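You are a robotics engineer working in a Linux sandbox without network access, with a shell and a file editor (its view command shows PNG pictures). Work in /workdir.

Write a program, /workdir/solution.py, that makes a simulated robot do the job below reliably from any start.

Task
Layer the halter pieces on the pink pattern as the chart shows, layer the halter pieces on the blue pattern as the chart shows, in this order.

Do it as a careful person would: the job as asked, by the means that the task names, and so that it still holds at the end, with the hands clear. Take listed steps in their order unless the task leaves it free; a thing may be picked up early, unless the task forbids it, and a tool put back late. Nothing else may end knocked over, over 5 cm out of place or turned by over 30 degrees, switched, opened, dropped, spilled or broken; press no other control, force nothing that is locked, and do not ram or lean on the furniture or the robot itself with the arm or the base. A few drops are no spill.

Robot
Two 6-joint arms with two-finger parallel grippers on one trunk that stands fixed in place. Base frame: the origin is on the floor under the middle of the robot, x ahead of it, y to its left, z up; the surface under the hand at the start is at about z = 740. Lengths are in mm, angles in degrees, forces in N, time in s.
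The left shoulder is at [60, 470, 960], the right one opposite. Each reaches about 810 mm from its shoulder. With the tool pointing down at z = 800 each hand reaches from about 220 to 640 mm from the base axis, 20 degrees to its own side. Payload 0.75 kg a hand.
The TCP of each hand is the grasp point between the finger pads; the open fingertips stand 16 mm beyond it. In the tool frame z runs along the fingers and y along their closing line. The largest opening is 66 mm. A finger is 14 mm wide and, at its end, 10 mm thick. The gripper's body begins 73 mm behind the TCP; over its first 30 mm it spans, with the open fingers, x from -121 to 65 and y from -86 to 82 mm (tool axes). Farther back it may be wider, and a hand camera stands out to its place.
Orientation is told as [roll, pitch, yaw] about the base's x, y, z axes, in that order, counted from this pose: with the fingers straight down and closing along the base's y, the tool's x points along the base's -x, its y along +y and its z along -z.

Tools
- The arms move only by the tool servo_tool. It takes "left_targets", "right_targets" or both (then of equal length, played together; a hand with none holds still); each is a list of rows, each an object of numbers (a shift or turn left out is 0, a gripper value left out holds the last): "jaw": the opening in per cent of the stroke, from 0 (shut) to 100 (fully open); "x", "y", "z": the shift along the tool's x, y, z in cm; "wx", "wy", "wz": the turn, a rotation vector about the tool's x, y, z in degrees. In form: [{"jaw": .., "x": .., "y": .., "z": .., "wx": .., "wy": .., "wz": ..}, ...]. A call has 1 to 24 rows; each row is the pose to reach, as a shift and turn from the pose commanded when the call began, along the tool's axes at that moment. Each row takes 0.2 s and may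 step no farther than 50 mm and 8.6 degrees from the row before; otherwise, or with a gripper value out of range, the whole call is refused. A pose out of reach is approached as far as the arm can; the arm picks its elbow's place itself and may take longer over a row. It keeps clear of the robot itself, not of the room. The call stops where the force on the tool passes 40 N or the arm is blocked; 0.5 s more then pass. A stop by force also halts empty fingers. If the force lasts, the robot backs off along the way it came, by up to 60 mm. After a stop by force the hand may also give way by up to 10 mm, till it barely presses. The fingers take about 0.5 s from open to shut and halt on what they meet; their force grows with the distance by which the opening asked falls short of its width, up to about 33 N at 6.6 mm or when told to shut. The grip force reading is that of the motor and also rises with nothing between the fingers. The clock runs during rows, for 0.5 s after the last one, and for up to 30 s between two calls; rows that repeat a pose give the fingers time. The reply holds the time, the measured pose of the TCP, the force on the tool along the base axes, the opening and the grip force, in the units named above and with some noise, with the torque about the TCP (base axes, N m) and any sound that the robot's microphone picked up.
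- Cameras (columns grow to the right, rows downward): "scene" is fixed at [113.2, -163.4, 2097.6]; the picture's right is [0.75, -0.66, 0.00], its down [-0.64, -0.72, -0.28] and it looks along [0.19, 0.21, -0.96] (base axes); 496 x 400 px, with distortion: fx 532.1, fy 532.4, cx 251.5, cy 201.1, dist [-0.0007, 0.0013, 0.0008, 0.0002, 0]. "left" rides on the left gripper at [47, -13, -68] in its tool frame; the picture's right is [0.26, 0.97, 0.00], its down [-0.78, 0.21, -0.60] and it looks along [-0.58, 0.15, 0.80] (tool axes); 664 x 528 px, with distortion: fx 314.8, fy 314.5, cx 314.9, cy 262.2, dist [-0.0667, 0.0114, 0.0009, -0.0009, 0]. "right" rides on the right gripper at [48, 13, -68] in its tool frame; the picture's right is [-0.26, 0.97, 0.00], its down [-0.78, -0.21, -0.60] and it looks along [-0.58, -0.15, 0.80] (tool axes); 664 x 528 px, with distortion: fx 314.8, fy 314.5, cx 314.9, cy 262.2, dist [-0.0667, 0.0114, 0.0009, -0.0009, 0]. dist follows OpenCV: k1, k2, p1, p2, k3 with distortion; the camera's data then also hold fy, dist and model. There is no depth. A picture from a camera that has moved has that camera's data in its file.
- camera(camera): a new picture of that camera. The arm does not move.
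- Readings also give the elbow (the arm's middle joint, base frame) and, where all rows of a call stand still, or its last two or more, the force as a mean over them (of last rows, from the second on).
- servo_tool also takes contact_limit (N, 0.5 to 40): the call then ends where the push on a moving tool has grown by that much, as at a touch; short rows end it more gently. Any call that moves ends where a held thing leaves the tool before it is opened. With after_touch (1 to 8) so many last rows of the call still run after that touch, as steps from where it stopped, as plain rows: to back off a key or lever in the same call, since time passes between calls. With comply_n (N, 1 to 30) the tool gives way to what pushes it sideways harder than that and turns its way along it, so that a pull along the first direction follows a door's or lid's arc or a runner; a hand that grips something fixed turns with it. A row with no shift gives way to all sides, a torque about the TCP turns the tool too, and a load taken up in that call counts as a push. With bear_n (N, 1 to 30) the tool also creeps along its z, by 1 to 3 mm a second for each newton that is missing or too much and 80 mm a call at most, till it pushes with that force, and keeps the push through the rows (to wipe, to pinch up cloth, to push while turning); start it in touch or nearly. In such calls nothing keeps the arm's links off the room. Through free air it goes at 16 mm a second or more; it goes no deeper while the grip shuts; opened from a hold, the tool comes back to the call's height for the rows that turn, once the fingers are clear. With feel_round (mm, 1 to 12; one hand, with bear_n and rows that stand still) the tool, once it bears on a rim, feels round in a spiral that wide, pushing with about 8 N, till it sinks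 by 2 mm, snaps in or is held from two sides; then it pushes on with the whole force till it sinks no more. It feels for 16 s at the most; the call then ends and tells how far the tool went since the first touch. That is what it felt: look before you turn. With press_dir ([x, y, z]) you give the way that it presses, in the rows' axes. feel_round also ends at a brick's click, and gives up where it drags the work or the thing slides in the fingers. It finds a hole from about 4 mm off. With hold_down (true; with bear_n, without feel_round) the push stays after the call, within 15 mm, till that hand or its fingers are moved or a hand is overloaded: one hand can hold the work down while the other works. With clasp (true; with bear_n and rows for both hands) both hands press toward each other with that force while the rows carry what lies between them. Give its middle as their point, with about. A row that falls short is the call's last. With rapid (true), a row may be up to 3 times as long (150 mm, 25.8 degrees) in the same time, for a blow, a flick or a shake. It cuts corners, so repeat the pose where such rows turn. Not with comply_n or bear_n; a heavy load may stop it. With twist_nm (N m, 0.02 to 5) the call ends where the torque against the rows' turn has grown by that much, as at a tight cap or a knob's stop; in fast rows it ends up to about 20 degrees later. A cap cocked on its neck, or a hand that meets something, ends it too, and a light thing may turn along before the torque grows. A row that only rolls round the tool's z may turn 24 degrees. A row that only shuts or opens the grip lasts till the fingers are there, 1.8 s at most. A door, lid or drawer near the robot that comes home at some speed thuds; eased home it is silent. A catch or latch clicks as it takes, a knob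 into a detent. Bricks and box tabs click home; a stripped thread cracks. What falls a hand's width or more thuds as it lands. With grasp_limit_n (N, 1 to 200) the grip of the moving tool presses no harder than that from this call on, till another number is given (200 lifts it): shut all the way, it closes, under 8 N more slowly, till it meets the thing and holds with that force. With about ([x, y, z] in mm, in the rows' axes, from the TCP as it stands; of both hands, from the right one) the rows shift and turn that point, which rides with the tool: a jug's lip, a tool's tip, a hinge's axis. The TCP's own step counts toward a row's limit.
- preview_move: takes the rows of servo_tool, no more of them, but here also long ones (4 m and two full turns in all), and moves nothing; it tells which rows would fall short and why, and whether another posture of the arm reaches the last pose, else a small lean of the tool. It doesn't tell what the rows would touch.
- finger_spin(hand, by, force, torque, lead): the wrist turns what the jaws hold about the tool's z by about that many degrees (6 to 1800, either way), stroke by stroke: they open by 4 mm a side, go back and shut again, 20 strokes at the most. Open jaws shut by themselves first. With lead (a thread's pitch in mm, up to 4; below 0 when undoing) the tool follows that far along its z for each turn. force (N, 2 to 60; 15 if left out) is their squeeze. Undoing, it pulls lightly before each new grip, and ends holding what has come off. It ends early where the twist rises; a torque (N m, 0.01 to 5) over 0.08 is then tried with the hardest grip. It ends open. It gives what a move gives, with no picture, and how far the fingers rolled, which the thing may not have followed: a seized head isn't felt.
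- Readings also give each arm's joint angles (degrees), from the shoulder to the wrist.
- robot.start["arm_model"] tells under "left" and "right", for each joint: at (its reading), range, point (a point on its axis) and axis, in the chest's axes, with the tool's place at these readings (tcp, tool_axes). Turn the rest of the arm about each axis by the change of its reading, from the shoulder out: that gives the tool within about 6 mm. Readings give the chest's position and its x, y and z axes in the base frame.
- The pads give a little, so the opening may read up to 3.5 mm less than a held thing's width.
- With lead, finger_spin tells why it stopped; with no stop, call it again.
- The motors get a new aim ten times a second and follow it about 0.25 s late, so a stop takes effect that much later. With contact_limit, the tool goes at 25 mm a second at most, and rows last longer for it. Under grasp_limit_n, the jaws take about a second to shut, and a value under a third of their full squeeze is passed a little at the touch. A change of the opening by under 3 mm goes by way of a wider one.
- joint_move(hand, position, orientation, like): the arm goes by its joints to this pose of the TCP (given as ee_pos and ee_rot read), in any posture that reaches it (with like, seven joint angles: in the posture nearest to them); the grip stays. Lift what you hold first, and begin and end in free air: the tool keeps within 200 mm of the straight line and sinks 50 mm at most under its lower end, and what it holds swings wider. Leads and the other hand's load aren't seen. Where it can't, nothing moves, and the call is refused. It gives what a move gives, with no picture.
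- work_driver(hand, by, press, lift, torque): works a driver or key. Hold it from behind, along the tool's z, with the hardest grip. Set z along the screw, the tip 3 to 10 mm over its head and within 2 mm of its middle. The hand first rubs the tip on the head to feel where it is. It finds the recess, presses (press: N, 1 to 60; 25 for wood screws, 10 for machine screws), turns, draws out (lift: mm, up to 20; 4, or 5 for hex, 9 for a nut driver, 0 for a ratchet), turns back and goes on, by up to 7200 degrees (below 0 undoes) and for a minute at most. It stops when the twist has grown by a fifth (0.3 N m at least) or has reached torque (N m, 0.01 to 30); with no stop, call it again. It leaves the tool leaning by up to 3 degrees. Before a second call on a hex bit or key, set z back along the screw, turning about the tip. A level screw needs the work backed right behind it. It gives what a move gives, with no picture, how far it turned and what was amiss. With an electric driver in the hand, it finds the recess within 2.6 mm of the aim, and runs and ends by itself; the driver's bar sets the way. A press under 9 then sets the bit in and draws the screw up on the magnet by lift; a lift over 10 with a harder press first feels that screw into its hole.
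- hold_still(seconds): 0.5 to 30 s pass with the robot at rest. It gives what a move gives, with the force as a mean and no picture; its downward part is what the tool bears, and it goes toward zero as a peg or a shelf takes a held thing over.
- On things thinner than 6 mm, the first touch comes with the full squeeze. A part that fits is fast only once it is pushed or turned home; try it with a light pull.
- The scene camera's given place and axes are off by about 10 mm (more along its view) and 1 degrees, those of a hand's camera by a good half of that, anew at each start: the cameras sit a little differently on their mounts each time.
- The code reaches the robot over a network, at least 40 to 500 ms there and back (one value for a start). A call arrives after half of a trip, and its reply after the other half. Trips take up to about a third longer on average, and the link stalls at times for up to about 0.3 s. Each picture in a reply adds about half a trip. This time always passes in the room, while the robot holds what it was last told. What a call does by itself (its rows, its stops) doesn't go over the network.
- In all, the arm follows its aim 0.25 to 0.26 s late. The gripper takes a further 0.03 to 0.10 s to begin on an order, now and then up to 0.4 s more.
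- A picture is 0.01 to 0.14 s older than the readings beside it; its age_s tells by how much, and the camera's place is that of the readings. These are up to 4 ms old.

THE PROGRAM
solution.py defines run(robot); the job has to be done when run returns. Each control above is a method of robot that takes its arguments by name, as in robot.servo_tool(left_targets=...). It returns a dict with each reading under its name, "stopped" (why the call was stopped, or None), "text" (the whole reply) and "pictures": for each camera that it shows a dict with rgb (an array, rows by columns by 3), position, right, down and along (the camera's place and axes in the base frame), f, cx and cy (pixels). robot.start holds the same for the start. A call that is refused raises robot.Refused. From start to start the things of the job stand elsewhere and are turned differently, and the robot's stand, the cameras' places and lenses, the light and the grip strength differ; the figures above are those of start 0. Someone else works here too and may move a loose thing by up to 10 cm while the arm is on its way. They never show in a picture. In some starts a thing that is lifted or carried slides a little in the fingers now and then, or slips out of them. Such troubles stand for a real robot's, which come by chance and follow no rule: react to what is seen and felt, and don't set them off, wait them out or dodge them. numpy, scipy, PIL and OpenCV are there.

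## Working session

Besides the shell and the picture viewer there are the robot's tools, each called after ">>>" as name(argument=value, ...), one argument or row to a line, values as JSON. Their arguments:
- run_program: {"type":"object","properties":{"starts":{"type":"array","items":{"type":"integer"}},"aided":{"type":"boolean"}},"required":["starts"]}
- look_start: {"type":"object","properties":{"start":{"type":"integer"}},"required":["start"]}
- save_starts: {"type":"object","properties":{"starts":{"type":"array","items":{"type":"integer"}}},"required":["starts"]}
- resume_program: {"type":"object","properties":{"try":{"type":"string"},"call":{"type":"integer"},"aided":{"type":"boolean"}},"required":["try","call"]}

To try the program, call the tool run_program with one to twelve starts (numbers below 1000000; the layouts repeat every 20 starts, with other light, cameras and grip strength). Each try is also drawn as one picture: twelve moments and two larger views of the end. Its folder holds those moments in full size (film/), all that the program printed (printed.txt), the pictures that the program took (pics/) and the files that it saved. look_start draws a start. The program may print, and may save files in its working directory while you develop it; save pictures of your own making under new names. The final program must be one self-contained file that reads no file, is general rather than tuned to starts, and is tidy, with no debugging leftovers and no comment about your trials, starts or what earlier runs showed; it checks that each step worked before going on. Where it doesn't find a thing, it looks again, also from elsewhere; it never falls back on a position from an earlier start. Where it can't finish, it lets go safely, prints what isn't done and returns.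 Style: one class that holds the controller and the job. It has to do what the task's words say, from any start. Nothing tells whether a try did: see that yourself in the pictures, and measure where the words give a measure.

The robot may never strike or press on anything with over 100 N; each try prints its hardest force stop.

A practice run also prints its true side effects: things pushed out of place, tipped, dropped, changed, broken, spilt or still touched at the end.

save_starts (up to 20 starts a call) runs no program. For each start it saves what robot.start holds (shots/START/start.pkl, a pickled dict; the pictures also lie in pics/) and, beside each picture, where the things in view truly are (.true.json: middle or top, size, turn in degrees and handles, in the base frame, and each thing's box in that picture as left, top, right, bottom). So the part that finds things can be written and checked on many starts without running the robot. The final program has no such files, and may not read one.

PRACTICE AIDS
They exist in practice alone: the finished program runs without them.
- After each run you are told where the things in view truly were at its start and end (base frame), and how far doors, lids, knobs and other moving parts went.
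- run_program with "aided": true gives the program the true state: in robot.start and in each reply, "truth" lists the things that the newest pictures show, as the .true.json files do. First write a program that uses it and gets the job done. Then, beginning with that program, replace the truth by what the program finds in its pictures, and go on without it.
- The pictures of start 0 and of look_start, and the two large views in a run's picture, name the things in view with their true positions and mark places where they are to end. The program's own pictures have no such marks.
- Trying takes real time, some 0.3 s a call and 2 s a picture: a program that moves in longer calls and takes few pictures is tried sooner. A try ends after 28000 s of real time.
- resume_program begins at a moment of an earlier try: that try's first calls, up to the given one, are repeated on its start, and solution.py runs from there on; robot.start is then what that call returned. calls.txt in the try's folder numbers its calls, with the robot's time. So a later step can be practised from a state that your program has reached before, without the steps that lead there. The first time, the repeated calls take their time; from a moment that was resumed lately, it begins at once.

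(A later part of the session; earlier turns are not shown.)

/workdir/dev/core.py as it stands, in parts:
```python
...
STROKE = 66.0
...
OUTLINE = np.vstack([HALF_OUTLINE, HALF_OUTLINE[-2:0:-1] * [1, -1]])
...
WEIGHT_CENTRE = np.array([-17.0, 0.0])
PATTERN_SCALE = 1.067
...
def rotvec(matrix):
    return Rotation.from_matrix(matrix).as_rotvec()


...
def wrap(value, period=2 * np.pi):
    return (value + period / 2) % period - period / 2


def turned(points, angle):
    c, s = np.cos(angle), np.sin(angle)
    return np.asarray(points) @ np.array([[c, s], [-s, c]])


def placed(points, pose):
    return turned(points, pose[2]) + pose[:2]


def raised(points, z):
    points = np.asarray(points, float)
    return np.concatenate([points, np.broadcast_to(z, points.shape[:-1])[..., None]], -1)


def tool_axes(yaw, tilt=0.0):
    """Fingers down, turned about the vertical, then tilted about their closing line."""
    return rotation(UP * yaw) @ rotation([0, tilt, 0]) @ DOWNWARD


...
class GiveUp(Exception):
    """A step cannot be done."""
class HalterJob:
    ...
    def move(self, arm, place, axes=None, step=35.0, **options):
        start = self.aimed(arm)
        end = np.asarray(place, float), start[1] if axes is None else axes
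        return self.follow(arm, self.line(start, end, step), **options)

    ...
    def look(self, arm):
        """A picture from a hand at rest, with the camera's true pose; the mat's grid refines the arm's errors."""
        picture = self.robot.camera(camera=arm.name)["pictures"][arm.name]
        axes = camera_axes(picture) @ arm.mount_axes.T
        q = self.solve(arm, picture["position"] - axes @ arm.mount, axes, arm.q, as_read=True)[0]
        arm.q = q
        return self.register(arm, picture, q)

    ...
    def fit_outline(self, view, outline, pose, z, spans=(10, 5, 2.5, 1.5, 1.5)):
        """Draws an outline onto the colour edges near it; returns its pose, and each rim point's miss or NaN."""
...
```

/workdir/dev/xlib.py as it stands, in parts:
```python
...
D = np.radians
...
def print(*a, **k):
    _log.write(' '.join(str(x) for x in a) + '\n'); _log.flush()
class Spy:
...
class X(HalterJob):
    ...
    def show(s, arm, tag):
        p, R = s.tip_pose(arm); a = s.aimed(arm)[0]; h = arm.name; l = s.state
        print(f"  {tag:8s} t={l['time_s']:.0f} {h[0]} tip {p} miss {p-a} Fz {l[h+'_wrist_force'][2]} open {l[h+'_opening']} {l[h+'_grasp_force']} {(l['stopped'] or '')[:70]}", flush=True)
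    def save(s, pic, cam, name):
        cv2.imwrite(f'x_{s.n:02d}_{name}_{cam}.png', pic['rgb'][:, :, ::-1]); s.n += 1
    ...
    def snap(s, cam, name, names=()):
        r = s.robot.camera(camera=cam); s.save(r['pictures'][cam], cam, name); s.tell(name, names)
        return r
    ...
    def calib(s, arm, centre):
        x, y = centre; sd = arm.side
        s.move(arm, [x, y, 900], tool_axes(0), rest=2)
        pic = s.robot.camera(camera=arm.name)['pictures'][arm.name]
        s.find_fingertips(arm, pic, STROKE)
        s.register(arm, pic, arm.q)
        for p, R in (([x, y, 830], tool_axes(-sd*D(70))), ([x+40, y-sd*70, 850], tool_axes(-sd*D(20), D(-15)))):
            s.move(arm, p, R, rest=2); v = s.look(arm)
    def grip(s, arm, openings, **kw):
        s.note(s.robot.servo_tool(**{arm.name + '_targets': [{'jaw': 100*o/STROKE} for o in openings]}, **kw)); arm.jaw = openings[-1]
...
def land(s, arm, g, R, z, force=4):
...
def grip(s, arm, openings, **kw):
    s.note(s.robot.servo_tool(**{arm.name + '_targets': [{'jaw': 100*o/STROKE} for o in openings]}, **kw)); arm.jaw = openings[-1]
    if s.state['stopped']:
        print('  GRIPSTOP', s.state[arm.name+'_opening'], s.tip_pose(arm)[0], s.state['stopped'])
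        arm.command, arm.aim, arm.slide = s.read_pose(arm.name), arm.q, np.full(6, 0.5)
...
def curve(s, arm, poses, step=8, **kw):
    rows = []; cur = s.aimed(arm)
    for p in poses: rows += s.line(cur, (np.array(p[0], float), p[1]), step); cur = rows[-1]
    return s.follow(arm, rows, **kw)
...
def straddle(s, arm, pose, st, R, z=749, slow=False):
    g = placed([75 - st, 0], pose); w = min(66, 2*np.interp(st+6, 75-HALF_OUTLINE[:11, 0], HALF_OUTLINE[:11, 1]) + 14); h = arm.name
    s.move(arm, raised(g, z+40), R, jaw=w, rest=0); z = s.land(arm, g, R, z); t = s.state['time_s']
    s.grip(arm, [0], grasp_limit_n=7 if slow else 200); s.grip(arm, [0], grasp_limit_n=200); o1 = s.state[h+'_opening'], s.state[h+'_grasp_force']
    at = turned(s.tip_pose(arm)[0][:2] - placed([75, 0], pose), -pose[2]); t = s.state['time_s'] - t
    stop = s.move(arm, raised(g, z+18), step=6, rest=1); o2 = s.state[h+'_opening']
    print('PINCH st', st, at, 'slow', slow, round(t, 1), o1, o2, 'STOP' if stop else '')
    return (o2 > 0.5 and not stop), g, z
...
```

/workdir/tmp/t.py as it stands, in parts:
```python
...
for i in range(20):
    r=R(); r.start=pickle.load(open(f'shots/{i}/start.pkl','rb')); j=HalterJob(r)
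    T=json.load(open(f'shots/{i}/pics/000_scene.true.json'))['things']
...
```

```bash
cd /workdir && cat dev/xlib.py && cat dev/e9.py && cat dev/mont.py dev/crop.py
```

```text
import pickle, time
np.set_printoptions(precision=1, suppress=True, linewidth=170)
D = np.radians
_log = open('log.txt', 'w')
def print(*a, **k):
    _log.write(' '.join(str(x) for x in a) + '\n'); _log.flush()
class Spy:
    def __init__(s, robot): s.r = robot; s.start = robot.start; s.truth = robot.start.get('truth'); s.Refused = robot.Refused
    def camera(s, **k):
        r = s.r.camera(**k); s.truth = r.get('truth'); return r
    def __getattr__(s, n): return getattr(s.r, n)
class X(HalterJob):
    n = 0; off = np.zeros(2)
    def show(s, arm, tag):
        p, R = s.tip_pose(arm); a = s.aimed(arm)[0]; h = arm.name; l = s.state
        print(f"  {tag:8s} t={l['time_s']:.0f} {h[0]} tip {p} miss {p-a} Fz {l[h+'_wrist_force'][2]} open {l[h+'_opening']} {l[h+'_grasp_force']} {(l['stopped'] or '')[:70]}", flush=True)
    def save(s, pic, cam, name):
        cv2.imwrite(f'x_{s.n:02d}_{name}_{cam}.png', pic['rgb'][:, :, ::-1]); s.n += 1
    def tell(s, tag, names):
        for x in s.robot.truth or []:
            if any(n in x['name'] for n in names) and not any(y['centre']==x['centre'] for y in s.robot.start['truth']):
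                print('   T', tag, x['name'][:4], [int(v) for v in x['centre']], np.array(x.get('corners', [0])).astype(int).tolist(), x.get('top_z', x.get('yaw')))
    def snap(s, cam, name, names=()):
        r = s.robot.camera(camera=cam); s.save(r['pictures'][cam], cam, name); s.tell(name, names)
        return r
    def T(s, name, k=0):
        return [x for x in s.robot.start['truth'] if name in x['name']][k]
    def calib(s, arm, centre):
        x, y = centre; sd = arm.side
        s.move(arm, [x, y, 900], tool_axes(0), rest=2)
        pic = s.robot.camera(camera=arm.name)['pictures'][arm.name]
        s.find_fingertips(arm, pic, STROKE)
        s.register(arm, pic, arm.q)
        for p, R in (([x, y, 830], tool_axes(-sd*D(70))), ([x+40, y-sd*70, 850], tool_axes(-sd*D(20), D(-15)))):
            s.move(arm, p, R, rest=2); v = s.look(arm)
    def grip(s, arm, openings, **kw):
        s.note(s.robot.servo_tool(**{arm.name + '_targets': [{'jaw': 100*o/STROKE} for o in openings]}, **kw)); arm.jaw = openings[-1]
    def locate(s, arm, name, near, z, tag='', yaw=0.0):
        s.move(arm, raised(np.asarray(near) + turned([25, 0], yaw), 900), tool_axes(yaw, D(5)), jaw=STROKE, rest=2); v = s.look(arm)
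        if tag: s.save(v.picture, arm.name, tag); s.tell(tag, [name, 'pattern'])
        t = min((x for x in s.robot.truth if name in x['name']), key=lambda x: np.linalg.norm(np.array(x['centre'][:2]) - near))
        c = np.array(t['centre'][:2]); best = None
        for q in np.array(t['corners'])[:, :2]:
            a0 = np.arctan2(*(q - c)[::-1])
            for a in (a0, a0 + D(122), a0 - D(122)):
                pose, miss = s.fit_outline(v, OUTLINE, np.r_[c + s.off - turned(WEIGHT_CENTRE, a), a], z, spans=(8, 4, 2.5, 1.5, 1.5))
                if best is None or (np.abs(miss) < 0.7).sum() > best[0]: best = (np.abs(miss) < 0.7).sum(), np.isfinite(miss).sum(), pose
        print('  piece', best[2][:2], round(np.degrees(wrap(best[2][2])), 1), best[:2], 'top', t['top_z'])
        return best[2], t['top_z']
    def path(s, arm, pts, R, step=15, **kw):
        poses = []; cur = s.aimed(arm)
        for p in pts: poses += s.line(cur, (np.array(p, float), R), step); cur = poses[-1]
        return s.follow(arm, poses, **kw)
    def touch(s, arm, g, R, z, force):
        h = arm.name
        s.move(arm, raised(g, z+9), R, step=15, rest=1); s.settle(arm, 1.2, 2)
        s.move(arm, raised(g, z+2.5), R, step=3, rest=2, touching=True); base = s.state[h+'_wrist_force'][2]
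        step = np.clip((np.linalg.norm(g - arm.points[1, :2])/330)**2, 0.6, 3); depth = z + 0.5 - step/2; rec = [(round(s.tip_pose(arm)[0][2], 1), base)]
        for k in range(10):
            s.move(arm, raised(g, depth), R, step=3, rest=1, touching=True); f = s.state[h+'_wrist_force'][2]; rec.append((round(s.tip_pose(arm)[0][2], 1), f))
            if f - base > force and s.tip_pose(arm)[0][2] < z + 2: break
            depth -= step
        print('  touch', ' '.join(f'{a}:{b}' for a, b in rec), 'xy', s.tip_pose(arm)[0][:2] - g)
        return s.tip_pose(arm)[0][2]
    def pinch(s, arm, g, R, w, z, force=4):
        s.move(arm, raised(g, z+40), R, jaw=w, rest=0); h = arm.name
        z = s.touch(arm, g, R, z, force); rec = []
        for k in range(4):
            t = s.state['time_s']; s.grip(arm, [0]); rec.append(f"{s.state['time_s']-t:.1f}s {s.state[h+'_opening']}mm {s.state[h+'_grasp_force']}N")
            if k == 0 and not hasattr(s, 'told'): s.told = 1; print('   text', s.state['text'][:150].replace(chr(10), ' '))
            if s.state[h+'_opening'] < 3 and k: break
        print('  shut', rec)
        s.move(arm, raised(g, z+15), step=4, rest=1); s.show(arm, 'lifted')
        return s.state[h + '_opening'] > 0.7 and not s.state['stopped'], z
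def variant(robot, n):
    return int(abs(robot.start['pictures']['left']['position'][0])*1e4) % n
def _send(s, arm, poses, **o):
    r = HalterJob.send(s, arm, poses, **o)
    if r: print('  STOP', arm.name, s.state['time_s'], r[:110], s.tip_pose(arm)[0])
    return r
X.send = _send
def nudge(s, arm, delta):
    p, R = s.tip_pose(arm); q = s.solve(arm, p + delta, R, arm.q)[0]; arm.aim = arm.aim + q - arm.q
    s.send(arm, [(*s.led(arm), arm.jaw)]); return s.tip_pose(arm)[0] - p
X.nudge = nudge
def sink(s, arm, g, R, z, floor, extra=0):
    """down to height floor, or to a touch"""
    s.move(arm, raised(g, z+14), R, step=20, rest=1)
    s.move(arm, raised(g, z+8), R, step=4, rest=1)
    s.move(arm, raised(g, z+4), R, step=4, rest=1); rec = []; still = 0
    for k in range(16):
        now = s.tip_pose(arm)[0][2]; left = now - floor
        if left < 0.15: break
        step = min(max(0.6*(now - max(floor, z+0.5)), 0.7), left); d = s.nudge(arm, np.array([0, 0, -step]))
        rec.append(f"{s.tip_pose(arm)[0][2]:.1f}:{s.state[arm.name+'_wrist_force'][2]:.0f}")
        still = still + 1 if (-d[2] < 0.25*step and now < z + 2) else 0
        if still > extra: break
    print('   sink', ' '.join(rec), 'xy', s.tip_pose(arm)[0][:2] - g)
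    return s.tip_pose(arm)[0][2]
X.sink = sink
def run(robot):
    import traceback
    try: experiment(robot)
    except Exception: print(traceback.format_exc()[-500:])
def land(s, arm, g, R, z, force=4):
    h = arm.name
    s.move(arm, raised(g, z+14), R, step=20, rest=1); s.settle(arm, 1.5, 1)
    s.move(arm, raised(g, z+8), R, step=4, rest=1)
    s.move(arm, raised(g, z+3.5), R, step=4, rest=1); rec = []
    base = s.state[h+'_wrist_force'][2]; soft = np.clip((np.linalg.norm(g - arm.points[1, :2])/330)**2, 0.6, 2.5)
    for k in range(14):
        now = s.tip_pose(arm)[0][2]; step = max(0.7*(now - z - 0.5), soft); d = s.nudge(arm, np.array([0, 0, -step])); f = s.state[h+'_wrist_force'][2]
        rec.append(f"{s.tip_pose(arm)[0][2]:.1f}:{f:.0f}")
        if -d[2] > 0.5*step and now + d[2] > z + 1.5: base = f
        if f - base > force and -d[2] < 0.3*step: break
    print('   land', ' '.join(rec), 'xy', s.tip_pose(arm)[0][:2] - g)
    return s.tip_pose(arm)[0][2]
X.land = land
def grip(s, arm, openings, **kw):
    s.note(s.robot.servo_tool(**{arm.name + '_targets': [{'jaw': 100*o/STROKE} for o in openings]}, **kw)); arm.jaw = openings[-1]
    if s.state['stopped']:
        print('  GRIPSTOP', s.state[arm.name+'_opening'], s.tip_pose(arm)[0], s.state['stopped'])
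        arm.command, arm.aim, arm.slide = s.read_pose(arm.name), arm.q, np.full(6, 0.5)
X.grip = grip
def curve(s, arm, poses, step=8, **kw):
    rows = []; cur = s.aimed(arm)
    for p in poses: rows += s.line(cur, (np.array(p[0], float), p[1]), step); cur = rows[-1]
    return s.follow(arm, rows, **kw)
X.curve = curve
def straddle(s, arm, pose, st, R, z=749, slow=False):
    g = placed([75 - st, 0], pose); w = min(66, 2*np.interp(st+6, 75-HALF_OUTLINE[:11, 0], HALF_OUTLINE[:11, 1]) + 14); h = arm.name
    s.move(arm, raised(g, z+40), R, jaw=w, rest=0); z = s.land(arm, g, R, z); t = s.state['time_s']
    s.grip(arm, [0], grasp_limit_n=7 if slow else 200); s.grip(arm, [0], grasp_limit_n=200); o1 = s.state[h+'_opening'], s.state[h+'_grasp_force']
    at = turned(s.tip_pose(arm)[0][:2] - placed([75, 0], pose), -pose[2]); t = s.state['time_s'] - t
    stop = s.move(arm, raised(g, z+18), step=6, rest=1); o2 = s.state[h+'_opening']
    print('PINCH st', st, at, 'slow', slow, round(t, 1), o1, o2, 'STOP' if stop else '')
    return (o2 > 0.5 and not stop), g, z
X.straddle = straddle
def experiment(robot):
    s = X(Spy(robot)); L, Rr = s.arms['left'], s.arms['right']; print(np.degrees(L.limits).tolist())
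    rng = np.random.default_rng(int(robot.start['pictures']['left']['rgb'].sum()))
    pk = np.array(s.T('pink')['centre'][:2]); bl = np.array(s.T('blue')['centre'][:2])
    s.calib(L, pk + [60, 60]); s.calib(Rr, bl + [60, -60]); R = tool_axes(0)
    for arm, name, k in ((L, 'gold', 0), (Rr, 'gold', 1), (Rr, 'mesh', 1), (Rr, 'lining', 0)):
        near = np.array(s.T(name, k)['centre'][:2]); h = arm.name; eye = near - [60, 40]*(near[0:1] > 450)
        for st in (rng.choice([3, 5, 7]), 8, 10):
            pose, tz = s.locate(arm, name, eye, 751)
            if tz > 752: break
            ok, g, z = s.straddle(arm, pose, st, R, slow=rng.random() < 0.5); u = turned([1, 0], pose[2])
            if not ok: s.grip(arm, [50]); continue
            s.path(arm, [raised(g - u*30, z+45), raised(g - u*(100 if k == 0 or name != 'gold' else 50), z+105), raised(g - u*(110 if k == 0 or name != 'gold' else 50), z+150)], R, rest=2)
            if name != 'gold':
                s.snap(h, f'{name}hang', [name]); s.show(arm, 'hang'); far = placed([-75 - 5, 0], pose)
                s.path(arm, [raised(far + u*20, z+125), raised(far + u*20, z+100), raised(far + u*62, z+70)], R, step=8, rest=1); s.snap(h, f'{name}half', [name])
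                s.path(arm, [raised(far + u*105, z+38), raised(far + u*128, z+16), raised(g, z+3)], R, step=8, rest=1); s.show(arm, 'down')
                s.snap(h, f'{name}down', [name]); s.grip(arm, [40]); s.move(arm, raised(g, z+50), step=15, rest=0)
                p2, tz = s.locate(arm, name, near, 751, name + 'done'); print('RESULT', name, st, p2[:2] - pose[:2], round(np.degrees(wrap(p2[2] - pose[2])), 1), tz)
                break
            c = (pk if k == 0 else bl) + (pose[:2] - near - [-17, 0]); far = c - [78, 0]; x = np.array([1.0, 0]); z = z + 4
            for tilt in rng.permutation([0, 25]):
                R2 = tool_axes(0, D(tilt)); s.curve(arm, [(raised(far + x*10, z+150), R)], step=25, rest=2); s.snap(h, 'goldhang', [name]); s.show(arm, 'hang')
                s.curve(arm, [(raised(far - x*10, z+125), R), (raised(far - x*10, z+105), R), (raised(far + x*40, z+80), tool_axes(0, D(tilt/2)))], rest=1); s.snap(h, f'half{tilt}', [name])
                s.curve(arm, [(raised(far + x*85, z+50), R2), (raised(far + x*125, z+25), R2)], rest=1); s.show(arm, 'down'); s.snap(h, f'down{tilt}', [name])
                if 'first' not in locals() or first is None: first = 1; s.curve(arm, [(raised(far + x*60, z+85), R), (raised(far + x*20, z+130), R)], step=15, rest=0)
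                else: first = None
            s.grip(arm, [50]); s.move(arm, raised(far + x*150, z+60), step=15, rest=0)
            p2, tz = s.locate(arm, name, c, 755, 'golddone'); print('RESULT', name, st, p2[:2] - c, round(np.degrees(wrap(p2[2])), 1), tz)
            if k == 0: s.move(L, [330, 400, 930], R)
            break
import sys,cv2,numpy as np,glob,os
# usage: mont.py out cols scale files...
out,cols,scale=sys.argv[1],int(sys.argv[2]),float(sys.argv[3])
ims=[]
for f in sys.argv[4:]:
    a=cv2.imread(f)
    if 'left' in os.path.basename(f) or 'right' in os.path.basename(f): a=cv2.rotate(a,cv2.ROTATE_180)
    a=cv2.resize(a,(int(664*scale),int(528*scale)),interpolation=cv2.INTER_AREA if scale<1 else cv2.INTER_CUBIC)
    cv2.putText(a,os.path.basename(f)[:-4],(4,16),0,0.5,(0,255,255),1)
    ims.append(a)
while len(ims)%cols: ims.append(np.zeros_like(ims[0]))
cv2.imwrite(out,np.vstack([np.hstack(ims[i:i+cols]) for i in range(0,len(ims),cols)]))
import sys,cv2,numpy as np,os
# crop.py out cols scale x0 y0 x1 y1 files   (crop after rotating)
out,cols,scale=sys.argv[1],int(sys.argv[2]),float(sys.argv[3]); x0,y0,x1,y1=map(int,sys.argv[4:8]); ims=[]
for f in sys.argv[8:]:
    a=cv2.imread(f)
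    if 'left' in os.path.basename(f) or 'right' in os.path.basename(f): a=cv2.rotate(a,cv2.ROTATE_180)
    a=cv2.resize(a[y0:y1,x0:x1],None,fx=scale,fy=scale,interpolation=cv2.INTER_AREA if scale<1 else cv2.INTER_CUBIC)
    a=(255*(a/255.)**0.8).astype(np.uint8)
    cv2.putText(a,f.split('/')[-2][4:].replace('start','s')+' '+os.path.basename(f)[2:-4],(4,14),0,0.45,(0,255,255),1); ims.append(a)
while len(ims)%cols: ims.append(np.zeros_like(ims[0]))
cv2.imwrite(out,np.vstack([np.hstack(ims[i:i+cols]) for i in range(0,len(ims),cols)]))
```

View /workdir/start0/pics/000_scene.png

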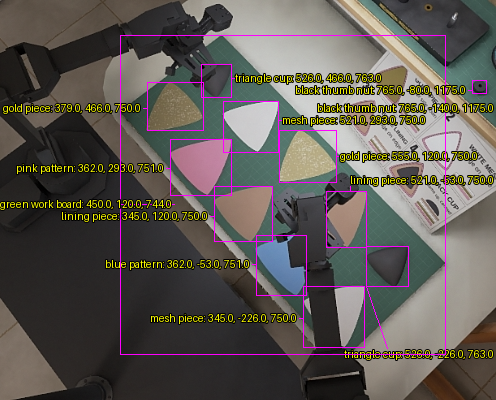

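```bash
cd /workdir && ls runs/012_start1 runs/012_start1/* | head -80; cat runs/012_start1/log.txt; ls pics | head; python3 - <<'E'
import json
print(json.dumps(json.load(open('shots/1/pics/000_scene.true.json')))[:3500])
E
```

```text
runs/012_start1/calls.txt
runs/012_start1/film.png
runs/012_start1/log.txt
runs/012_start1/printed.txt
runs/012_start1/solution.py
runs/012_start1/x_00_goldhang_left.png
runs/012_start1/x_01_half0_left.png
runs/012_start1/x_02_down0_left.png
runs/012_start1/x_03_goldhang_left.png
runs/012_start1/x_04_half25_left.png
runs/012_start1/x_05_down25_left.png
runs/012_start1/x_06_golddone_left.png

runs/012_start1:
calls.txt
film
film.png
log.txt
pics
printed.txt
solution.py
x_00_goldhang_left.png
x_01_half0_left.png
x_02_down0_left.png
x_03_goldhang_left.png
x_04_half25_left.png
x_05_down25_left.png
x_06_golddone_left.png

runs/012_start1/film:
00_0s.png
01_8s.png
02_14s.png
03_26s.png
04_32s.png
05_38s.png
06_44s.png
07_51s.png
08_58s.png
09_69s.png
10_75s.png
11_75s.png

runs/012_start1/pics:
000_left.json
000_left.png
000_right.json
000_right.png
000_scene.json
000_scene.png
002_left.json
002_left.png
005_left.json
005_left.png
007_left.json
007_left.png
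010_right.json
010_right.png
012_right.json
012_right.png
015_right.json
015_right.png
018_left.json
018_left.png
036_left.json
036_left.png
039_left.json
039_left.png
041_left.json
041_left.png
045_left.json
045_left.png
048_left.json
048_left.png
050_left.json
050_left.png
055_left.json
055_left.png
[[-175.0, 175.0], [-104.0, 70.0], [2.0, 178.0], [-175.0, 175.0], [-105.00000000000001, 126.0], [-175.0, 175.0]]
  piece [309.6 314. ] 179.9 (np.int64(88), np.int64(88)) top 750.0
   land 751.4:7 749.2:8 749.1:10 749.1:16 xy [ 0.4 -0.9]
  GRIPSTOP 1.6 [240.1 313.6 749.1] stopped in row 1 (left hand): the force on the tool passed its limit at 40 N (the readings are from after the stop); the commanded pose is now the measured one
PINCH st 5 [-5.5  0.6] slow False 1.9 (1.6, 32.8) 1.6 
   T goldhang gold [272, 140, 849] [[249, 82, 804], [285, 114, 797], [252, 196, 799], [251, 196, 807]] 914.0
  hang     t=47 l tip [239.8 140.9 899.8] miss [-0.8 -0.1 -3.3] Fz -3.5 open 1.6 32.9 
   T half0 gold [302, 148, 788] [[298, 76, 754], [319, 84, 765], [295, 214, 768], [274, 214, 754]] 847.0
  down     t=55 l tip [357.  139.2 778. ] miss [ 1.4 -1.8 -0.2] Fz 2.8 open 1.6 33.9 
   T down0 gold [343, 146, 761] [[299, 76, 754], [380, 108, 777], [375, 188, 770], [307, 221, 750]] 792.0
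   T goldhang gold [275, 147, 850] [[253, 98, 807], [301, 134, 799], [253, 198, 800], [252, 198, 807]] 915.0
  hang     t=60 l tip [239.6 144.3 901.2] miss [-1.   3.3 -1.9] Fz -7.2 open 1.6 32.6 
   T half25 gold [296, 138, 787] [[280, 71, 754], [308, 78, 775], [297, 195, 768], [263, 202, 754]] 845.0
  down     t=68 l tip [355.1 140.6 777.9] miss [-0.5 -0.5 -0.2] Fz 2.5 open 1.6 33.4 
   T down25 gold [335, 143, 758] [[293, 70, 754], [376, 108, 768], [376, 179, 768], [292, 215, 753]] 786.0
   T golddone gold [339, 143, 753] [[310, 73, 751], [430, 144, 752], [292, 215, 753], [290, 76, 754]] 755.0
  piece [353.2 142.2] 0.5 (np.int64(70), np.int64(119)) top 755.0
RESULT gold 5 [44.6  1.2] 0.5 755.0
=STROKE, rest=2); v = s.look(arm)
    ~~~~~~^^^^^^^^^^^^^^^^^^^^^^^^^^^^^^^^^^^^^^^^^^^^^^^^^^^^^^^^^^^^^^^^^^^^^^^^^^^^^^^^^^^^^^^^^^^^^^^^^^^^^
  File "solution.py", line 261, in move
    return self.follow(arm, self.line(start, end, step), **options)
           ~~~~~~~~~~~^^^^^^^^^^^^^^^^^^^^^^^^^^^^^^^^^^^^^^^^^^^^^
  File "solution.py", line 239, in follow
    raise GiveUp(f"the {arm.name} hand cannot reach {np.round(place)}")
<run_path>.GiveUp: the right hand cannot reach [470. -70. 900.]

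{"time_s": 0.0, "things": [{"name": "gold piece", "centre": [330.0, 316.0, 750.0], "corners": [[376.0, 243.0, 750.0], [379.0, 382.0, 750.0], [349.0, 383.0, 750.0], [238.0, 316.0, 750.0]], "top_z": 750.0, "box": [177, 129, 218, 157]}, {"name": "gold piece", "centre": [505.0, -30.0, 750.0], "corners": [[525.0, -97.0, 750.0], [555.0, -97.0, 750.0], [551.0, 42.0, 750.0], [413.0, -30.0, 750.0]], "top_z": 750.0, "box": [250, 199, 312, 243]}, {"name": "mesh piece", "centre": [471.0, 143.0, 750.0], "corners": [[425.0, 70.0, 750.0], [563.0, 143.0, 750.0], [451.0, 210.0, 750.0], [422.0, 209.0, 750.0]], "top_z": 750.0, "box": [249, 162, 295, 196]}, {"name": "mesh piece", "centre": [294.0, -376.0, 750.0], "corners": [[275.0, -443.0, 750.0], [386.0, -376.0, 750.0], [248.0, -303.0, 750.0], [245.0, -443.0, 750.0]], "top_z": 750.0, "box": [179, 338, 259, 403]}, {"name": "lining piece", "centre": [295.0, -30.0, 750.0], "corners": [[275.0, -97.0, 750.0], [387.0, -30.0, 750.0], [249.0, 43.0, 750.0], [245.0, -97.0, 750.0]], "top_z": 750.0, "box": [178, 211, 239, 257]}, {"name": "lining piece", "centre": [470.0, -203.0, 750.0], "corners": [[451.0, -270.0, 750.0], [562.0, -203.0, 750.0], [425.0, -130.0, 750.0], [421.0, -270.0, 750.0]], "top_z": 750.0, "box": [258, 257, 327, 314]}, {"name": "triangle cup", "centre": [476.0, 316.0, 763.0], "corners": [[458.0, 267.0, 751.0], [540.0, 316.0, 751.0], [444.0, 367.0, 751.0], [441.0, 270.0, 751.0]], "top_z": 777.0, "box": [261, 136, 276, 146]}, {"name": "triangle cup", "centre": [476.0, -376.0, 763.0], "corners": [[443.0, -427.0, 751.0], [540.0, -376.0, 751.0], [457.0, -328.0, 751.0], [441.0, -330.0, 751.0]], "top_z": 777.0, "box": [282, 334, 340, 387]}, {"name": "pink pattern", "centre": [312.0, 143.0, 751.0], "size": [156.0, 160.0, 4.0], "yaw": -90.0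, "tilt": 0, "foot_top_z": [749.0, 753.0], "box": [175, 166, 226, 205]}, {"name": "blue pattern", "centre": [312.0, -203.0, 751.0], "size": [156.0, 160.0, 4.0], "yaw": -90.0, "tilt": 0, "foot_top_z": [749.0, 753.0], "box": [176, 264, 250, 328]}, {"name": "green work board", "centre": [400.0, -30.0, 744.0], "size": [880.0, 370.0, 9.0], "yaw": -90.0, "tilt": 0, "foot_top_z": [740.0, 749.0], "box": [167, 121, 379, 403]}, {"name": "black thumb nut", "centre": [715.0, -230.0, 1175.0], "size": [25.0, 24.0, 12.0], "yaw": -90.0, "tilt": 0, "foot_top_z": [1169.0, 1181.0], "box": [458, 103, 478, 117]}, {"name": "black thumb nut", "centre": [715.0, -290.0, 1175.0], "size": [25.0, 24.0, 12.0], "yaw": -90.0, "tilt": 0, "foot_top_z": [1169.0, 1181.0], "box": [479, 126, 501, 142]}, {"name": "chart", "centre": [754.0, -207.0, 873.0], "size": [420.0, 193.0, 265.0], "yaw": -85.0, "tilt": 0, "foot_top_z": [740.0, 1005.0], "box": [337, 121, 505, 370]}, {"name": "winder bed", "centre": [760.0, -30.0, 1200.0], "size": [260.0, 120.0, 62.0], "yaw": -90.0, "tilt": 0, "foot_top_z": [1169.0, 1231.0], "box": [380, 0, 505, 89]}]}
```

```bash
cd /workdir && grep -l preview dev/e*.py; grep -n -i -B1 -A3 "short\|preview" runs/004_start16/printed.txt | cut -c1-600 | head -40; grep -n preview dev/e*.py | cut -c1-300
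```

```text
dev/e2.py
4-PREV left [200, 250, 766] [0. 0. 0.] every row is in reach ['stopped', 'text', 'every row is in reach', 'truth', 'pictures']
5:PREV left [200, 250, 766] [  0.   0. -60.] left hand would fall short: row 1 (row 1: the arm would meet the robot's body; short by 52.0 mm and 10.0 degrees; no clear posture reaches the last pose from here) ['stopped', 'text', 'left hand would fall short', 'truth', 'pictures']
6:PREV left [200, 250, 766] [ 0.  0. 90.] left hand would fall short: row 1 (row 1: the arm would meet the robot's body; short by 53.0 mm and 15.0 degrees; no clear posture reaches the last pose from here) ['stopped', 'text', 'left hand would fall short', 'truth', 'pictures']
7:PREV left [180, 250, 766] [0. 0. 0.] left hand would fall short: row 1 (row 1: the arm would meet the robot's body; short by 29.0 mm and 0.0 degrees; no clear posture reaches the last pose from here) ['stopped', 'text', 'left hand would fall short', 'truth', 'pictures']
8:PREV left [180, 250, 766] [  0.   0. -60.] left hand would fall short: row 1 (row 1: the arm would meet the robot's body; short by 63.0 mm and 12.0 degrees; no clear posture reaches the last pose from here) ['stopped', 'text', 'left hand would fall short', 'truth', 'pictures']
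9:PREV left [180, 250, 766] [ 0.  0. 90.] left hand would fall short: row 1 (row 1: the arm would meet the robot's body; short by 74.0 mm and 19.0 degrees; no clear posture reaches the last pose from here) ['stopped', 'text', 'left hand would fall short', 'truth', 'pictures']
10:PREV left [160, 250, 766] [0. 0. 0.] left hand would fall short: row 1 (row 1: the arm would meet the robot's body; short by 48.0 mm and 0.0 degrees; no clear posture reaches the last pose from here) ['stopped', 'text', 'left hand would fall short', 'truth', 'pictures']
11:PREV left [160, 250, 766] [  0.   0. -60.] left hand would fall short: row 1 (row 1: the arm would meet the robot's body; short by 85.0 mm and 15.0 degrees; no clear posture reaches the last pose from here) ['stopped', 'text', 'left hand would fall short', 'truth', 'pictures']
12:PREV left [160, 250, 766] [ 0.  0. 90.] left hand would fall short: row 1 (row 1: the arm would meet the robot's body; short by 99.0 mm and 26.0 degrees; no clear posture reaches the last pose from here) ['stopped', 'text', 'left hand would fall short', 'truth', 'pictures']
13:PREV left [600, -100, 766] [0. 0. 0.] left hand would fall short: row 1 (row 1: the arm is stretched; short by 246.0 mm and 0.0 degrees; no clear posture reaches the last pose from here) ['stopped', 'text', 'left hand would fall short', 'truth', 'pictures']
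14-go             t=7.7 right pos [301.2, -470.0, 998.4] rot [0.5, 0.6, 0.1] cmd [ 300. -470. 1000.] [-0.  0.  0.] F [11.6, 0.4, 4.2] open 65.7 0.1 stop None pics []
15-go             t=9.6 left pos [349.2, 328.1, 899.9] rot [0.0, 0.5, -0.1] cmd [350. 330. 900.] [-0.  0.  0.] F [7.3, -3.2, 0.8] open 65.8 0.0 stop None pics []
16-go             t=11.9 left pos [329.6, 260.2, 804.6] rot [-0.5, -0.2, 29.7] cmd [330. 260. 800.] [ 0.  0. 30.] F [-5.9, 4.4, 4.3] open 65.8 0.0 stop None pics []
dev/e2.py:5:        r=robot.preview_move(**{h+'_targets':[dict(x=float(d[0]),y=float(d[1]),z=float(d[2]),wx=float(w[0]),wy=float(w[1]),wz=float(w[2]))]})
```

```bash
cd /workdir && python3 dev/mont.py tmp/a.png 3 0.62 runs/012_start1/x_0[0-6]*.png runs/012_start1/film/07*.png runs/012_start1/film/09*.png
```

```text
(no output)
```

View /workdir/tmp/a.png

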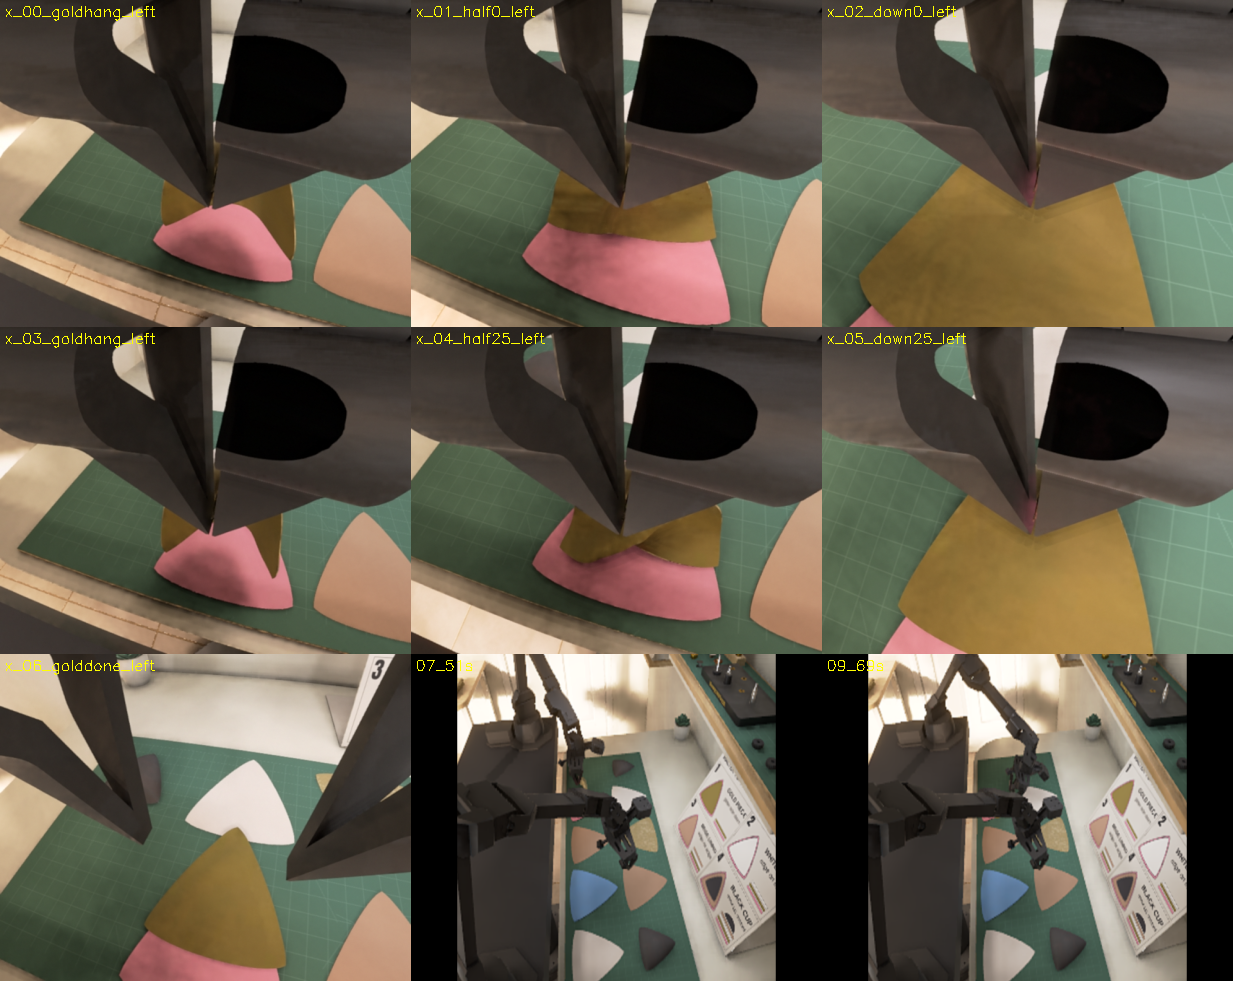

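```bash
cd /workdir && python3 - <<'E'
import pickle
d={round(pickle.load(open(f'shots/{i}/start.pkl','rb'))['pictures']['scene']['f'],1):i for i in range(20)}
print(len(d))
open('dev/xlib.py','a').write(f'''
STARTS = {d}
def start_number(robot): return STARTS.get(round(robot.start['pictures']['scene']['f'], 1), -1)
def reach_tilt(s, arm, p, yaw=0.0, prefer=0.0, limit=583):
    for t in prefer - D(np.arange(0, 90, 2.5)):
        if np.linalg.norm(np.asarray(p) - 216*tool_axes(yaw, t)[:, 2] - arm.points[1]) < limit: return t
    raise GiveUp('reach')
X.reach_tilt = reach_tilt
def locate(s, arm, name, near, z, tag='', yaw=0.0):
    eye = raised(np.asarray(near) + turned([25, 0], yaw), 900)
    s.move(arm, eye, tool_axes(yaw, s.reach_tilt(arm, eye, yaw, D(5))), jaw=STROKE, rest=2); v = s.look(arm); s.view = v
    if tag: s.save(v.picture, arm.name, tag); s.tell(tag, [name, 'pattern', 'piece'])
    t = min((x for x in s.robot.truth if name in x['name']), key=lambda x: np.linalg.norm(np.array(x['centre'][:2]) - near))
    c = np.array(t['centre'][:2]); best = None
    if 'pattern' in name:
        pose, miss = s.fit_outline(v, OUTLINE*PATTERN_SCALE, np.r_[c, 0], z); print('  pattern', pose[:2], round(np.degrees(pose[2]), 1), (np.abs(miss) < 0.7).sum(), np.isfinite(miss).sum(), 'true', c); return pose, 753
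    for q in np.array(t['corners'])[:, :2]:
        a0 = np.arctan2(*(q - c)[::-1])
        for a in (a0, a0 + D(122), a0 - D(122)):
            pose, miss = s.fit_outline(v, OUTLINE, np.r_[c + s.off - turned(WEIGHT_CENTRE, a), a], z, spans=(8, 4, 2.5, 1.5, 1.5))
            if best is None or (np.abs(miss) < 0.7).sum() > best[0]: best = (np.abs(miss) < 0.7).sum(), np.isfinite(miss).sum(), pose
    print('  piece', best[2][:2], round(np.degrees(wrap(best[2][2])), 1), int(best[0]), int(best[1]), 'top', t['top_z'])
    return best[2], t['top_z']
X.locate = locate
def tell(s, tag, names):
    s.told = getattr(s, 'told', None) or {{str(x['centre']) + str(x.get('corners')) for x in s.robot.start['truth']}}
    for x in s.robot.truth or []:
        key = str(x['centre']) + str(x.get('corners'))
        if any(n in x['name'] for n in names) and key not in s.told:
            s.told.add(key); print('   T', tag, x['name'][:4], [int(v) for v in x['centre']], str(np.array(x.get('corners', [0])).astype(int).tolist()).replace(', ', ' '), x.get('top_z', x.get('yaw')))
X.tell = tell
''')
E
cat > dev/e10.py <<'E'
import re
def standmap(s):
    arm = s.arms['left']; tcp, axes = arm.command
    def row(p, R):
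        v = np.r_[axes.T @ (p - tcp)/10, np.degrees(rotvec(axes.T @ R))]; return dict(zip(("x", "y", "z", "wx", "wy", "wz"), v.tolist()))
    first = True
    for y in (0, 150, 300, 366, 466):
        for yaw, tilt in ((0, 0), (0, 15), (0, 30), (0, 40), (0, -15), (0, -30), (-30, 0), (30, 0), (-90, 0), (90, 0)):
            if yaw and y not in (150, 366): continue
            out = []
            for z in (750, 790, 830, 870, 910):
                R = tool_axes(D(yaw), D(tilt)); x0 = 340 if tilt < 0 or yaw else 250; step = 8 if tilt < 0 or yaw else 6; xs = x0 - step*np.arange(24)
                t = s.robot.preview_move(left_targets=[row(np.array([x, y, z]) - 16*R[:, 2], R) for x in xs])['text']
                if first and 'short' in t: print(t); first = False
                m = re.search(r'row (\d+): ([^;]*); short by ([\d.]+)', t)
                out.append(f"{xs[int(m[1])-1]}+{float(m[3]):.0f}{'' if 'body' in m[2] else m[2][-9:]}" if m else f'<{xs[-1]}')
            print('y', y, 'yaw', yaw, 'tilt', tilt, out)
def cups(s, n):
    for arm, k, pat in ((s.arms['left'], 0, 'pink'), (s.arms['right'], 1, 'blue')):
        t = s.T('cup', k); c = np.array(t['centre'][:2]); h = arm.name; R = tool_axes(0); P = np.array(s.T(pat)['centre'][:2])
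        s.calib(arm, P + [60, 60*arm.side])
        s.move(arm, raised(c + [10, 0], 880), R, jaw=STROKE, rest=2); v = s.look(arm); s.save(v.picture, h, 'cup'); pickle.dump((v.picture, v.place, v.axes, t), open(f'cup{k}.pkl', 'wb'))
        pp, _ = s.locate(arm, pat, P, 753); off = pp[:2] - P
        st = {1: (8, 20), 3: (14, 28)}[n][k]; g = c + off + [64 - st, 0]
        s.move(arm, raised(g, 810), R, jaw=66, rest=0); z = s.land(arm, g, R, 749); s.snap(h, f'cupland{st}', ['cup'])
        s.grip(arm, [0], grasp_limit_n=10); s.grip(arm, [0], grasp_limit_n=10); s.show(arm, 'shut'); s.snap(h, 'cupshut', ['cup'])
        s.move(arm, raised(g, z+20), R, step=6); s.move(arm, raised(g, z+110), R, step=15, rest=2); s.show(arm, 'up'); s.snap(h, 'cupup', ['cup'])
        s.move(arm, raised(g, z+40), R, step=15, rest=1);  s.snap(h, 'cuplow', ['cup']); s.move(arm, raised(g, z+5), R, step=6, rest=1); s.snap(h, 'cupdown', ['cup'])
        s.grip(arm, [60]); s.move(arm, raised(g, z+50), step=15, rest=0); s.move(arm, raised(c + [10, 0], 880), R, jaw=STROKE, rest=2); s.snap(h, 'cupdone', ['cup'])
        s.move(arm, [330, 400*arm.side, 930], R)
def stack(s, n):
    for arm, pat, ks in ((s.arms['left'], 'pink', (0, 0, 0)), (s.arms['right'], 'blue', (1, 1, 1))):
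        h = arm.name; P = np.array(s.T(pat)['centre'][:2]); s.calib(arm, P + [60, 60*arm.side]); x = np.array([1.0, 0])
        pp, _ = s.locate(arm, pat, P, 753); s.off = pp[:2] - P; b = pp[:2] - [75, 0]; var = (n + ks[0]) % 2
        for name, k in zip(('gold', 'mesh', 'lining'), ks):
            near = np.array(s.T(name, k)['centre'][:2]); pose, tz = s.locate(arm, name, near, 751); u = turned([1, 0], pose[2])
            t0 = s.reach_tilt(arm, raised(placed([70, 0], pose), 750)); R = tool_axes(0, t0); print(name, 'tilt', np.degrees(t0), 'var', var)
            ok, g, z = s.straddle(arm, pose, 6, R)
            if not ok: s.grip(arm, [50]); s.move(arm, raised(g, 850)); break
            def way(pts):
                return [(raised(p, z + dz), tool_axes(0, s.reach_tilt(arm, raised(p, z + dz), 0, D(t)))) for p, dz, t in pts]
            d0 = np.degrees(t0)
            s.curve(arm, way([(g - u*25, 45, d0), (g - u*70, 100, d0), (g - u*80, 150, d0)]), step=15, rest=0); z += 4
            if name == 'gold':
                T = (20, 35)[var]; x0 = -30
                s.curve(arm, way([(b + x*10, 160, T)]), step=25, rest=0); s.curve(arm, way([(b + x*x0, 145, T)]), rest=2); s.snap(h, 'goldhang', [name]); s.show(arm, 'hang')
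                for i, (dx, dz, t) in enumerate(((x0, 105, T), (x0 + 10, 85, T), (x0 + 45, 65, T), (55, 45, T*0.6), (80, 30, T*0.6))):
                    s.curve(arm, way([(b + x*dx, dz, t)]), rest=1); s.snap(h, f'g{i}', [name]); s.show(arm, f'g{i}')
                s.grip(arm, [50]); s.curve(arm, way([(b + x*110, 70, 0)]), step=15, rest=0)
            else:
                s.curve(arm, way([(b + x*20, 150, 0)]), step=25, rest=0); s.curve(arm, way([(b + x*5, 125, 0)]), rest=2); s.snap(h, name + 'hang', [name]); s.show(arm, 'hang')
                for i, (dx, dz) in enumerate((((12, 100), (60, 72), (100, 42), (128, 18), (144, 4)), ((15, 100), (65, 85), (108, 55), (133, 25), (144, 6)))[var]):
                    s.curve(arm, way([(b + x*dx, dz, 0)]), rest=1); s.snap(h, f'{name[0]}{i}', ['piece']); s.show(arm, f'{i}')
                s.grip(arm, [40]); s.curve(arm, way([(b + x*150, 50, 0)]), step=15, rest=0)
            p2, tz = s.locate(arm, name, P - [17, 0], 755, name + 'done'); print('RESULT', name, p2[:2] - pp[:2], round(np.degrees(wrap(p2[2])), 1), tz)
        s.move(arm, [330, 400*arm.side, 930], tool_axes(0))
def experiment(robot):
    s = X(Spy(robot)); n = start_number(robot); print('start', n)
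    if n == 1: standmap(s)
    if n in (1, 3): cups(s, n)
    else: stack(s, n)
E
cat dev/core.py dev/xlib.py dev/e10.py > solution.py; python3 -c "import ast;ast.parse(open('solution.py').read())"
```

```text
16
```

>>> run_program(
  starts=[1,3,4,5],
  aided=true,
)

```text
start 1: the program ran to its end; ended at 51 s after 200 calls; force stops 0; side effects: none; picture: runs/013_start1/film.png
truly, at the start (base frame, mm): gold piece middle [330.0, 316.0, 750.0]; gold piece middle [505.0, -30.0, 750.0]; mesh piece middle [471.0, 143.0, 750.0]; mesh piece middle [294.0, -376.0, 750.0]; lining piece middle [295.0, -30.0, 750.0]; lining piece middle [470.0, -203.0, 750.0]; triangle cup middle [476.0, 316.0, 763.0]; triangle cup middle [476.0, -376.0, 763.0]; pink pattern middle [312.0, 143.0, 751.0], turned -90.0 degrees; blue pattern middle [312.0, -203.0, 751.0], turned -90.0 degrees; green work board middle [400.0, -30.0, 744.0], turned -90.0 degrees; black thumb nut middle [715.0, -230.0, 1175.0], turned -90.0 degrees; black thumb nut middle [715.0, -290.0, 1175.0], turned -90.0 degrees; chart middle [754.0, -207.0, 873.0], turned -85.0 degrees; winder bed middle [760.0, -30.0, 1200.0], turned -90.0 degrees
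truly, at the end (base frame, mm): gold piece middle [330.0, 316.0, 750.0]; gold piece middle [505.0, -30.0, 750.0]; mesh piece middle [471.0, 143.0, 750.0]; mesh piece middle [294.0, -376.0, 750.0]; lining piece middle [295.0, -30.0, 750.0]; lining piece middle [470.0, -203.0, 750.0]; triangle cup middle [476.0, 316.0, 763.0]; triangle cup middle [476.0, -376.0, 763.0]; pink pattern middle [312.0, 143.0, 751.0], turned -90.0 degrees; blue pattern middle [312.0, -203.0, 751.0], turned -90.0 degrees; green work board middle [400.0, -30.0, 744.0], turned -90.0 degrees; black thumb nut middle [715.0, -230.0, 1175.0], turned -90.0 degrees; black thumb nut middle [715.0, -290.0, 1175.0], turned -90.0 degrees; chart middle [754.0, -207.0, 873.0], turned -85.0 degrees; winder bed middle [760.0, -30.0, 1200.0], turned -90.0 degrees

start 3: the program ran to its end; ended at 17 s after 10 calls; force stops 0; side effects: none; picture: runs/013_start3/film.png
truly, at the start (base frame, mm): gold piece middle [330.0, 316.0, 750.0]; gold piece middle [505.0, -30.0, 750.0]; mesh piece middle [471.0, 143.0, 750.0]; mesh piece middle [294.0, -376.0, 750.0]; lining piece middle [295.0, -30.0, 750.0]; lining piece middle [470.0, -203.0, 750.0]; triangle cup middle [476.0, 316.0, 763.0]; triangle cup middle [476.0, -376.0, 763.0]; pink pattern middle [312.0, 143.0, 751.0], turned -90.0 degrees; blue pattern middle [312.0, -203.0, 751.0], turned -90.0 degrees; green work board middle [400.0, -30.0, 744.0], turned -90.0 degrees; black thumb nut middle [715.0, -230.0, 1175.0], turned -90.0 degrees; black thumb nut middle [715.0, -290.0, 1175.0], turned -90.0 degrees
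truly, at the end (base frame, mm): gold piece middle [330.0, 316.0, 750.0]; gold piece middle [505.0, -30.0, 750.0]; mesh piece middle [471.0, 143.0, 750.0]; mesh piece middle [294.0, -376.0, 750.0]; lining piece middle [295.0, -30.0, 750.0]; lining piece middle [470.0, -203.0, 750.0]; triangle cup middle [476.0, 316.0, 763.0]; triangle cup middle [476.0, -376.0, 763.0]; pink pattern middle [312.0, 143.0, 751.0], turned -90.0 degrees; blue pattern middle [312.0, -203.0, 751.0], turned -90.0 degrees; green work board middle [400.0, -30.0, 744.0], turned -90.0 degrees; black thumb nut middle [715.0, -230.0, 1175.0], turned -90.0 degrees; black thumb nut middle [715.0, -290.0, 1175.0], turned -90.0 degrees

start 4: the program ran to its end; ended at 15 s after 8 calls; force stops 0; side effects: none; picture: runs/013_start4/film.png
truly, at the start (base frame, mm): gold piece middle [330.0, 316.0, 750.0]; gold piece middle [505.0, -30.0, 750.0]; mesh piece middle [471.0, 143.0, 750.0]; mesh piece middle [294.0, -376.0, 750.0]; lining piece middle [295.0, -30.0, 750.0]; lining piece middle [470.0, -203.0, 750.0]; triangle cup middle [476.0, 316.0, 763.0]; triangle cup middle [476.0, -376.0, 763.0]; pink pattern middle [312.0, 143.0, 751.0], turned -90.0 degrees; blue pattern middle [312.0, -203.0, 751.0], turned -90.0 degrees; green work board middle [400.0, -30.0, 744.0], turned -90.0 degrees; black thumb nut middle [715.0, -230.0, 1175.0], turned -90.0 degrees
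truly, at the end (base frame, mm): gold piece middle [330.0, 316.0, 750.0]; gold piece middle [505.0, -30.0, 750.0]; mesh piece middle [471.0, 143.0, 750.0]; mesh piece middle [294.0, -376.0, 750.0]; lining piece middle [295.0, -30.0, 750.0]; lining piece middle [470.0, -203.0, 750.0]; triangle cup middle [476.0, 316.0, 763.0]; triangle cup middle [476.0, -376.0, 763.0]; pink pattern middle [312.0, 143.0, 751.0], turned -90.0 degrees; blue pattern middle [312.0, -203.0, 751.0], turned -90.0 degrees; green work board middle [400.0, -30.0, 744.0], turned -90.0 degrees; black thumb nut middle [715.0, -230.0, 1175.0], turned -90.0 degrees

start 5: the program ran to its end; ended at 14 s after 8 calls; force stops 0; side effects: none; picture: runs/013_start5/film.png
truly, at the start (base frame, mm): gold piece middle [329.0, 316.0, 750.0]; gold piece middle [505.0, -30.0, 750.0]; mesh piece middle [471.0, 143.0, 750.0]; mesh piece middle [295.0, -376.0, 750.0]; lining piece middle [295.0, -30.0, 750.0]; lining piece middle [471.0, -203.0, 750.0]; triangle cup middle [476.0, 316.0, 763.0]; triangle cup middle [476.0, -376.0, 763.0]; pink pattern middle [312.0, 143.0, 751.0], turned -90.0 degrees; blue pattern middle [312.0, -203.0, 751.0], turned -90.0 degrees; green work board middle [400.0, -30.0, 744.0], turned -90.0 degrees; black thumb nut middle [715.0, -230.0, 1175.0], turned -90.0 degrees
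truly, at the end (base frame, mm): gold piece middle [329.0, 316.0, 750.0]; gold piece middle [505.0, -30.0, 750.0]; mesh piece middle [471.0, 143.0, 750.0]; mesh piece middle [295.0, -376.0, 750.0]; lining piece middle [295.0, -30.0, 750.0]; lining piece middle [471.0, -203.0, 750.0]; triangle cup middle [476.0, 316.0, 763.0]; triangle cup middle [476.0, -376.0, 763.0]; pink pattern middle [312.0, 143.0, 751.0], turned -90.0 degrees; blue pattern middle [312.0, -203.0, 751.0], turned -90.0 degrees; green work board middle [400.0, -30.0, 744.0], turned -90.0 degrees; black thumb nut middle [715.0, -230.0, 1175.0], turned -90.0 degrees
```

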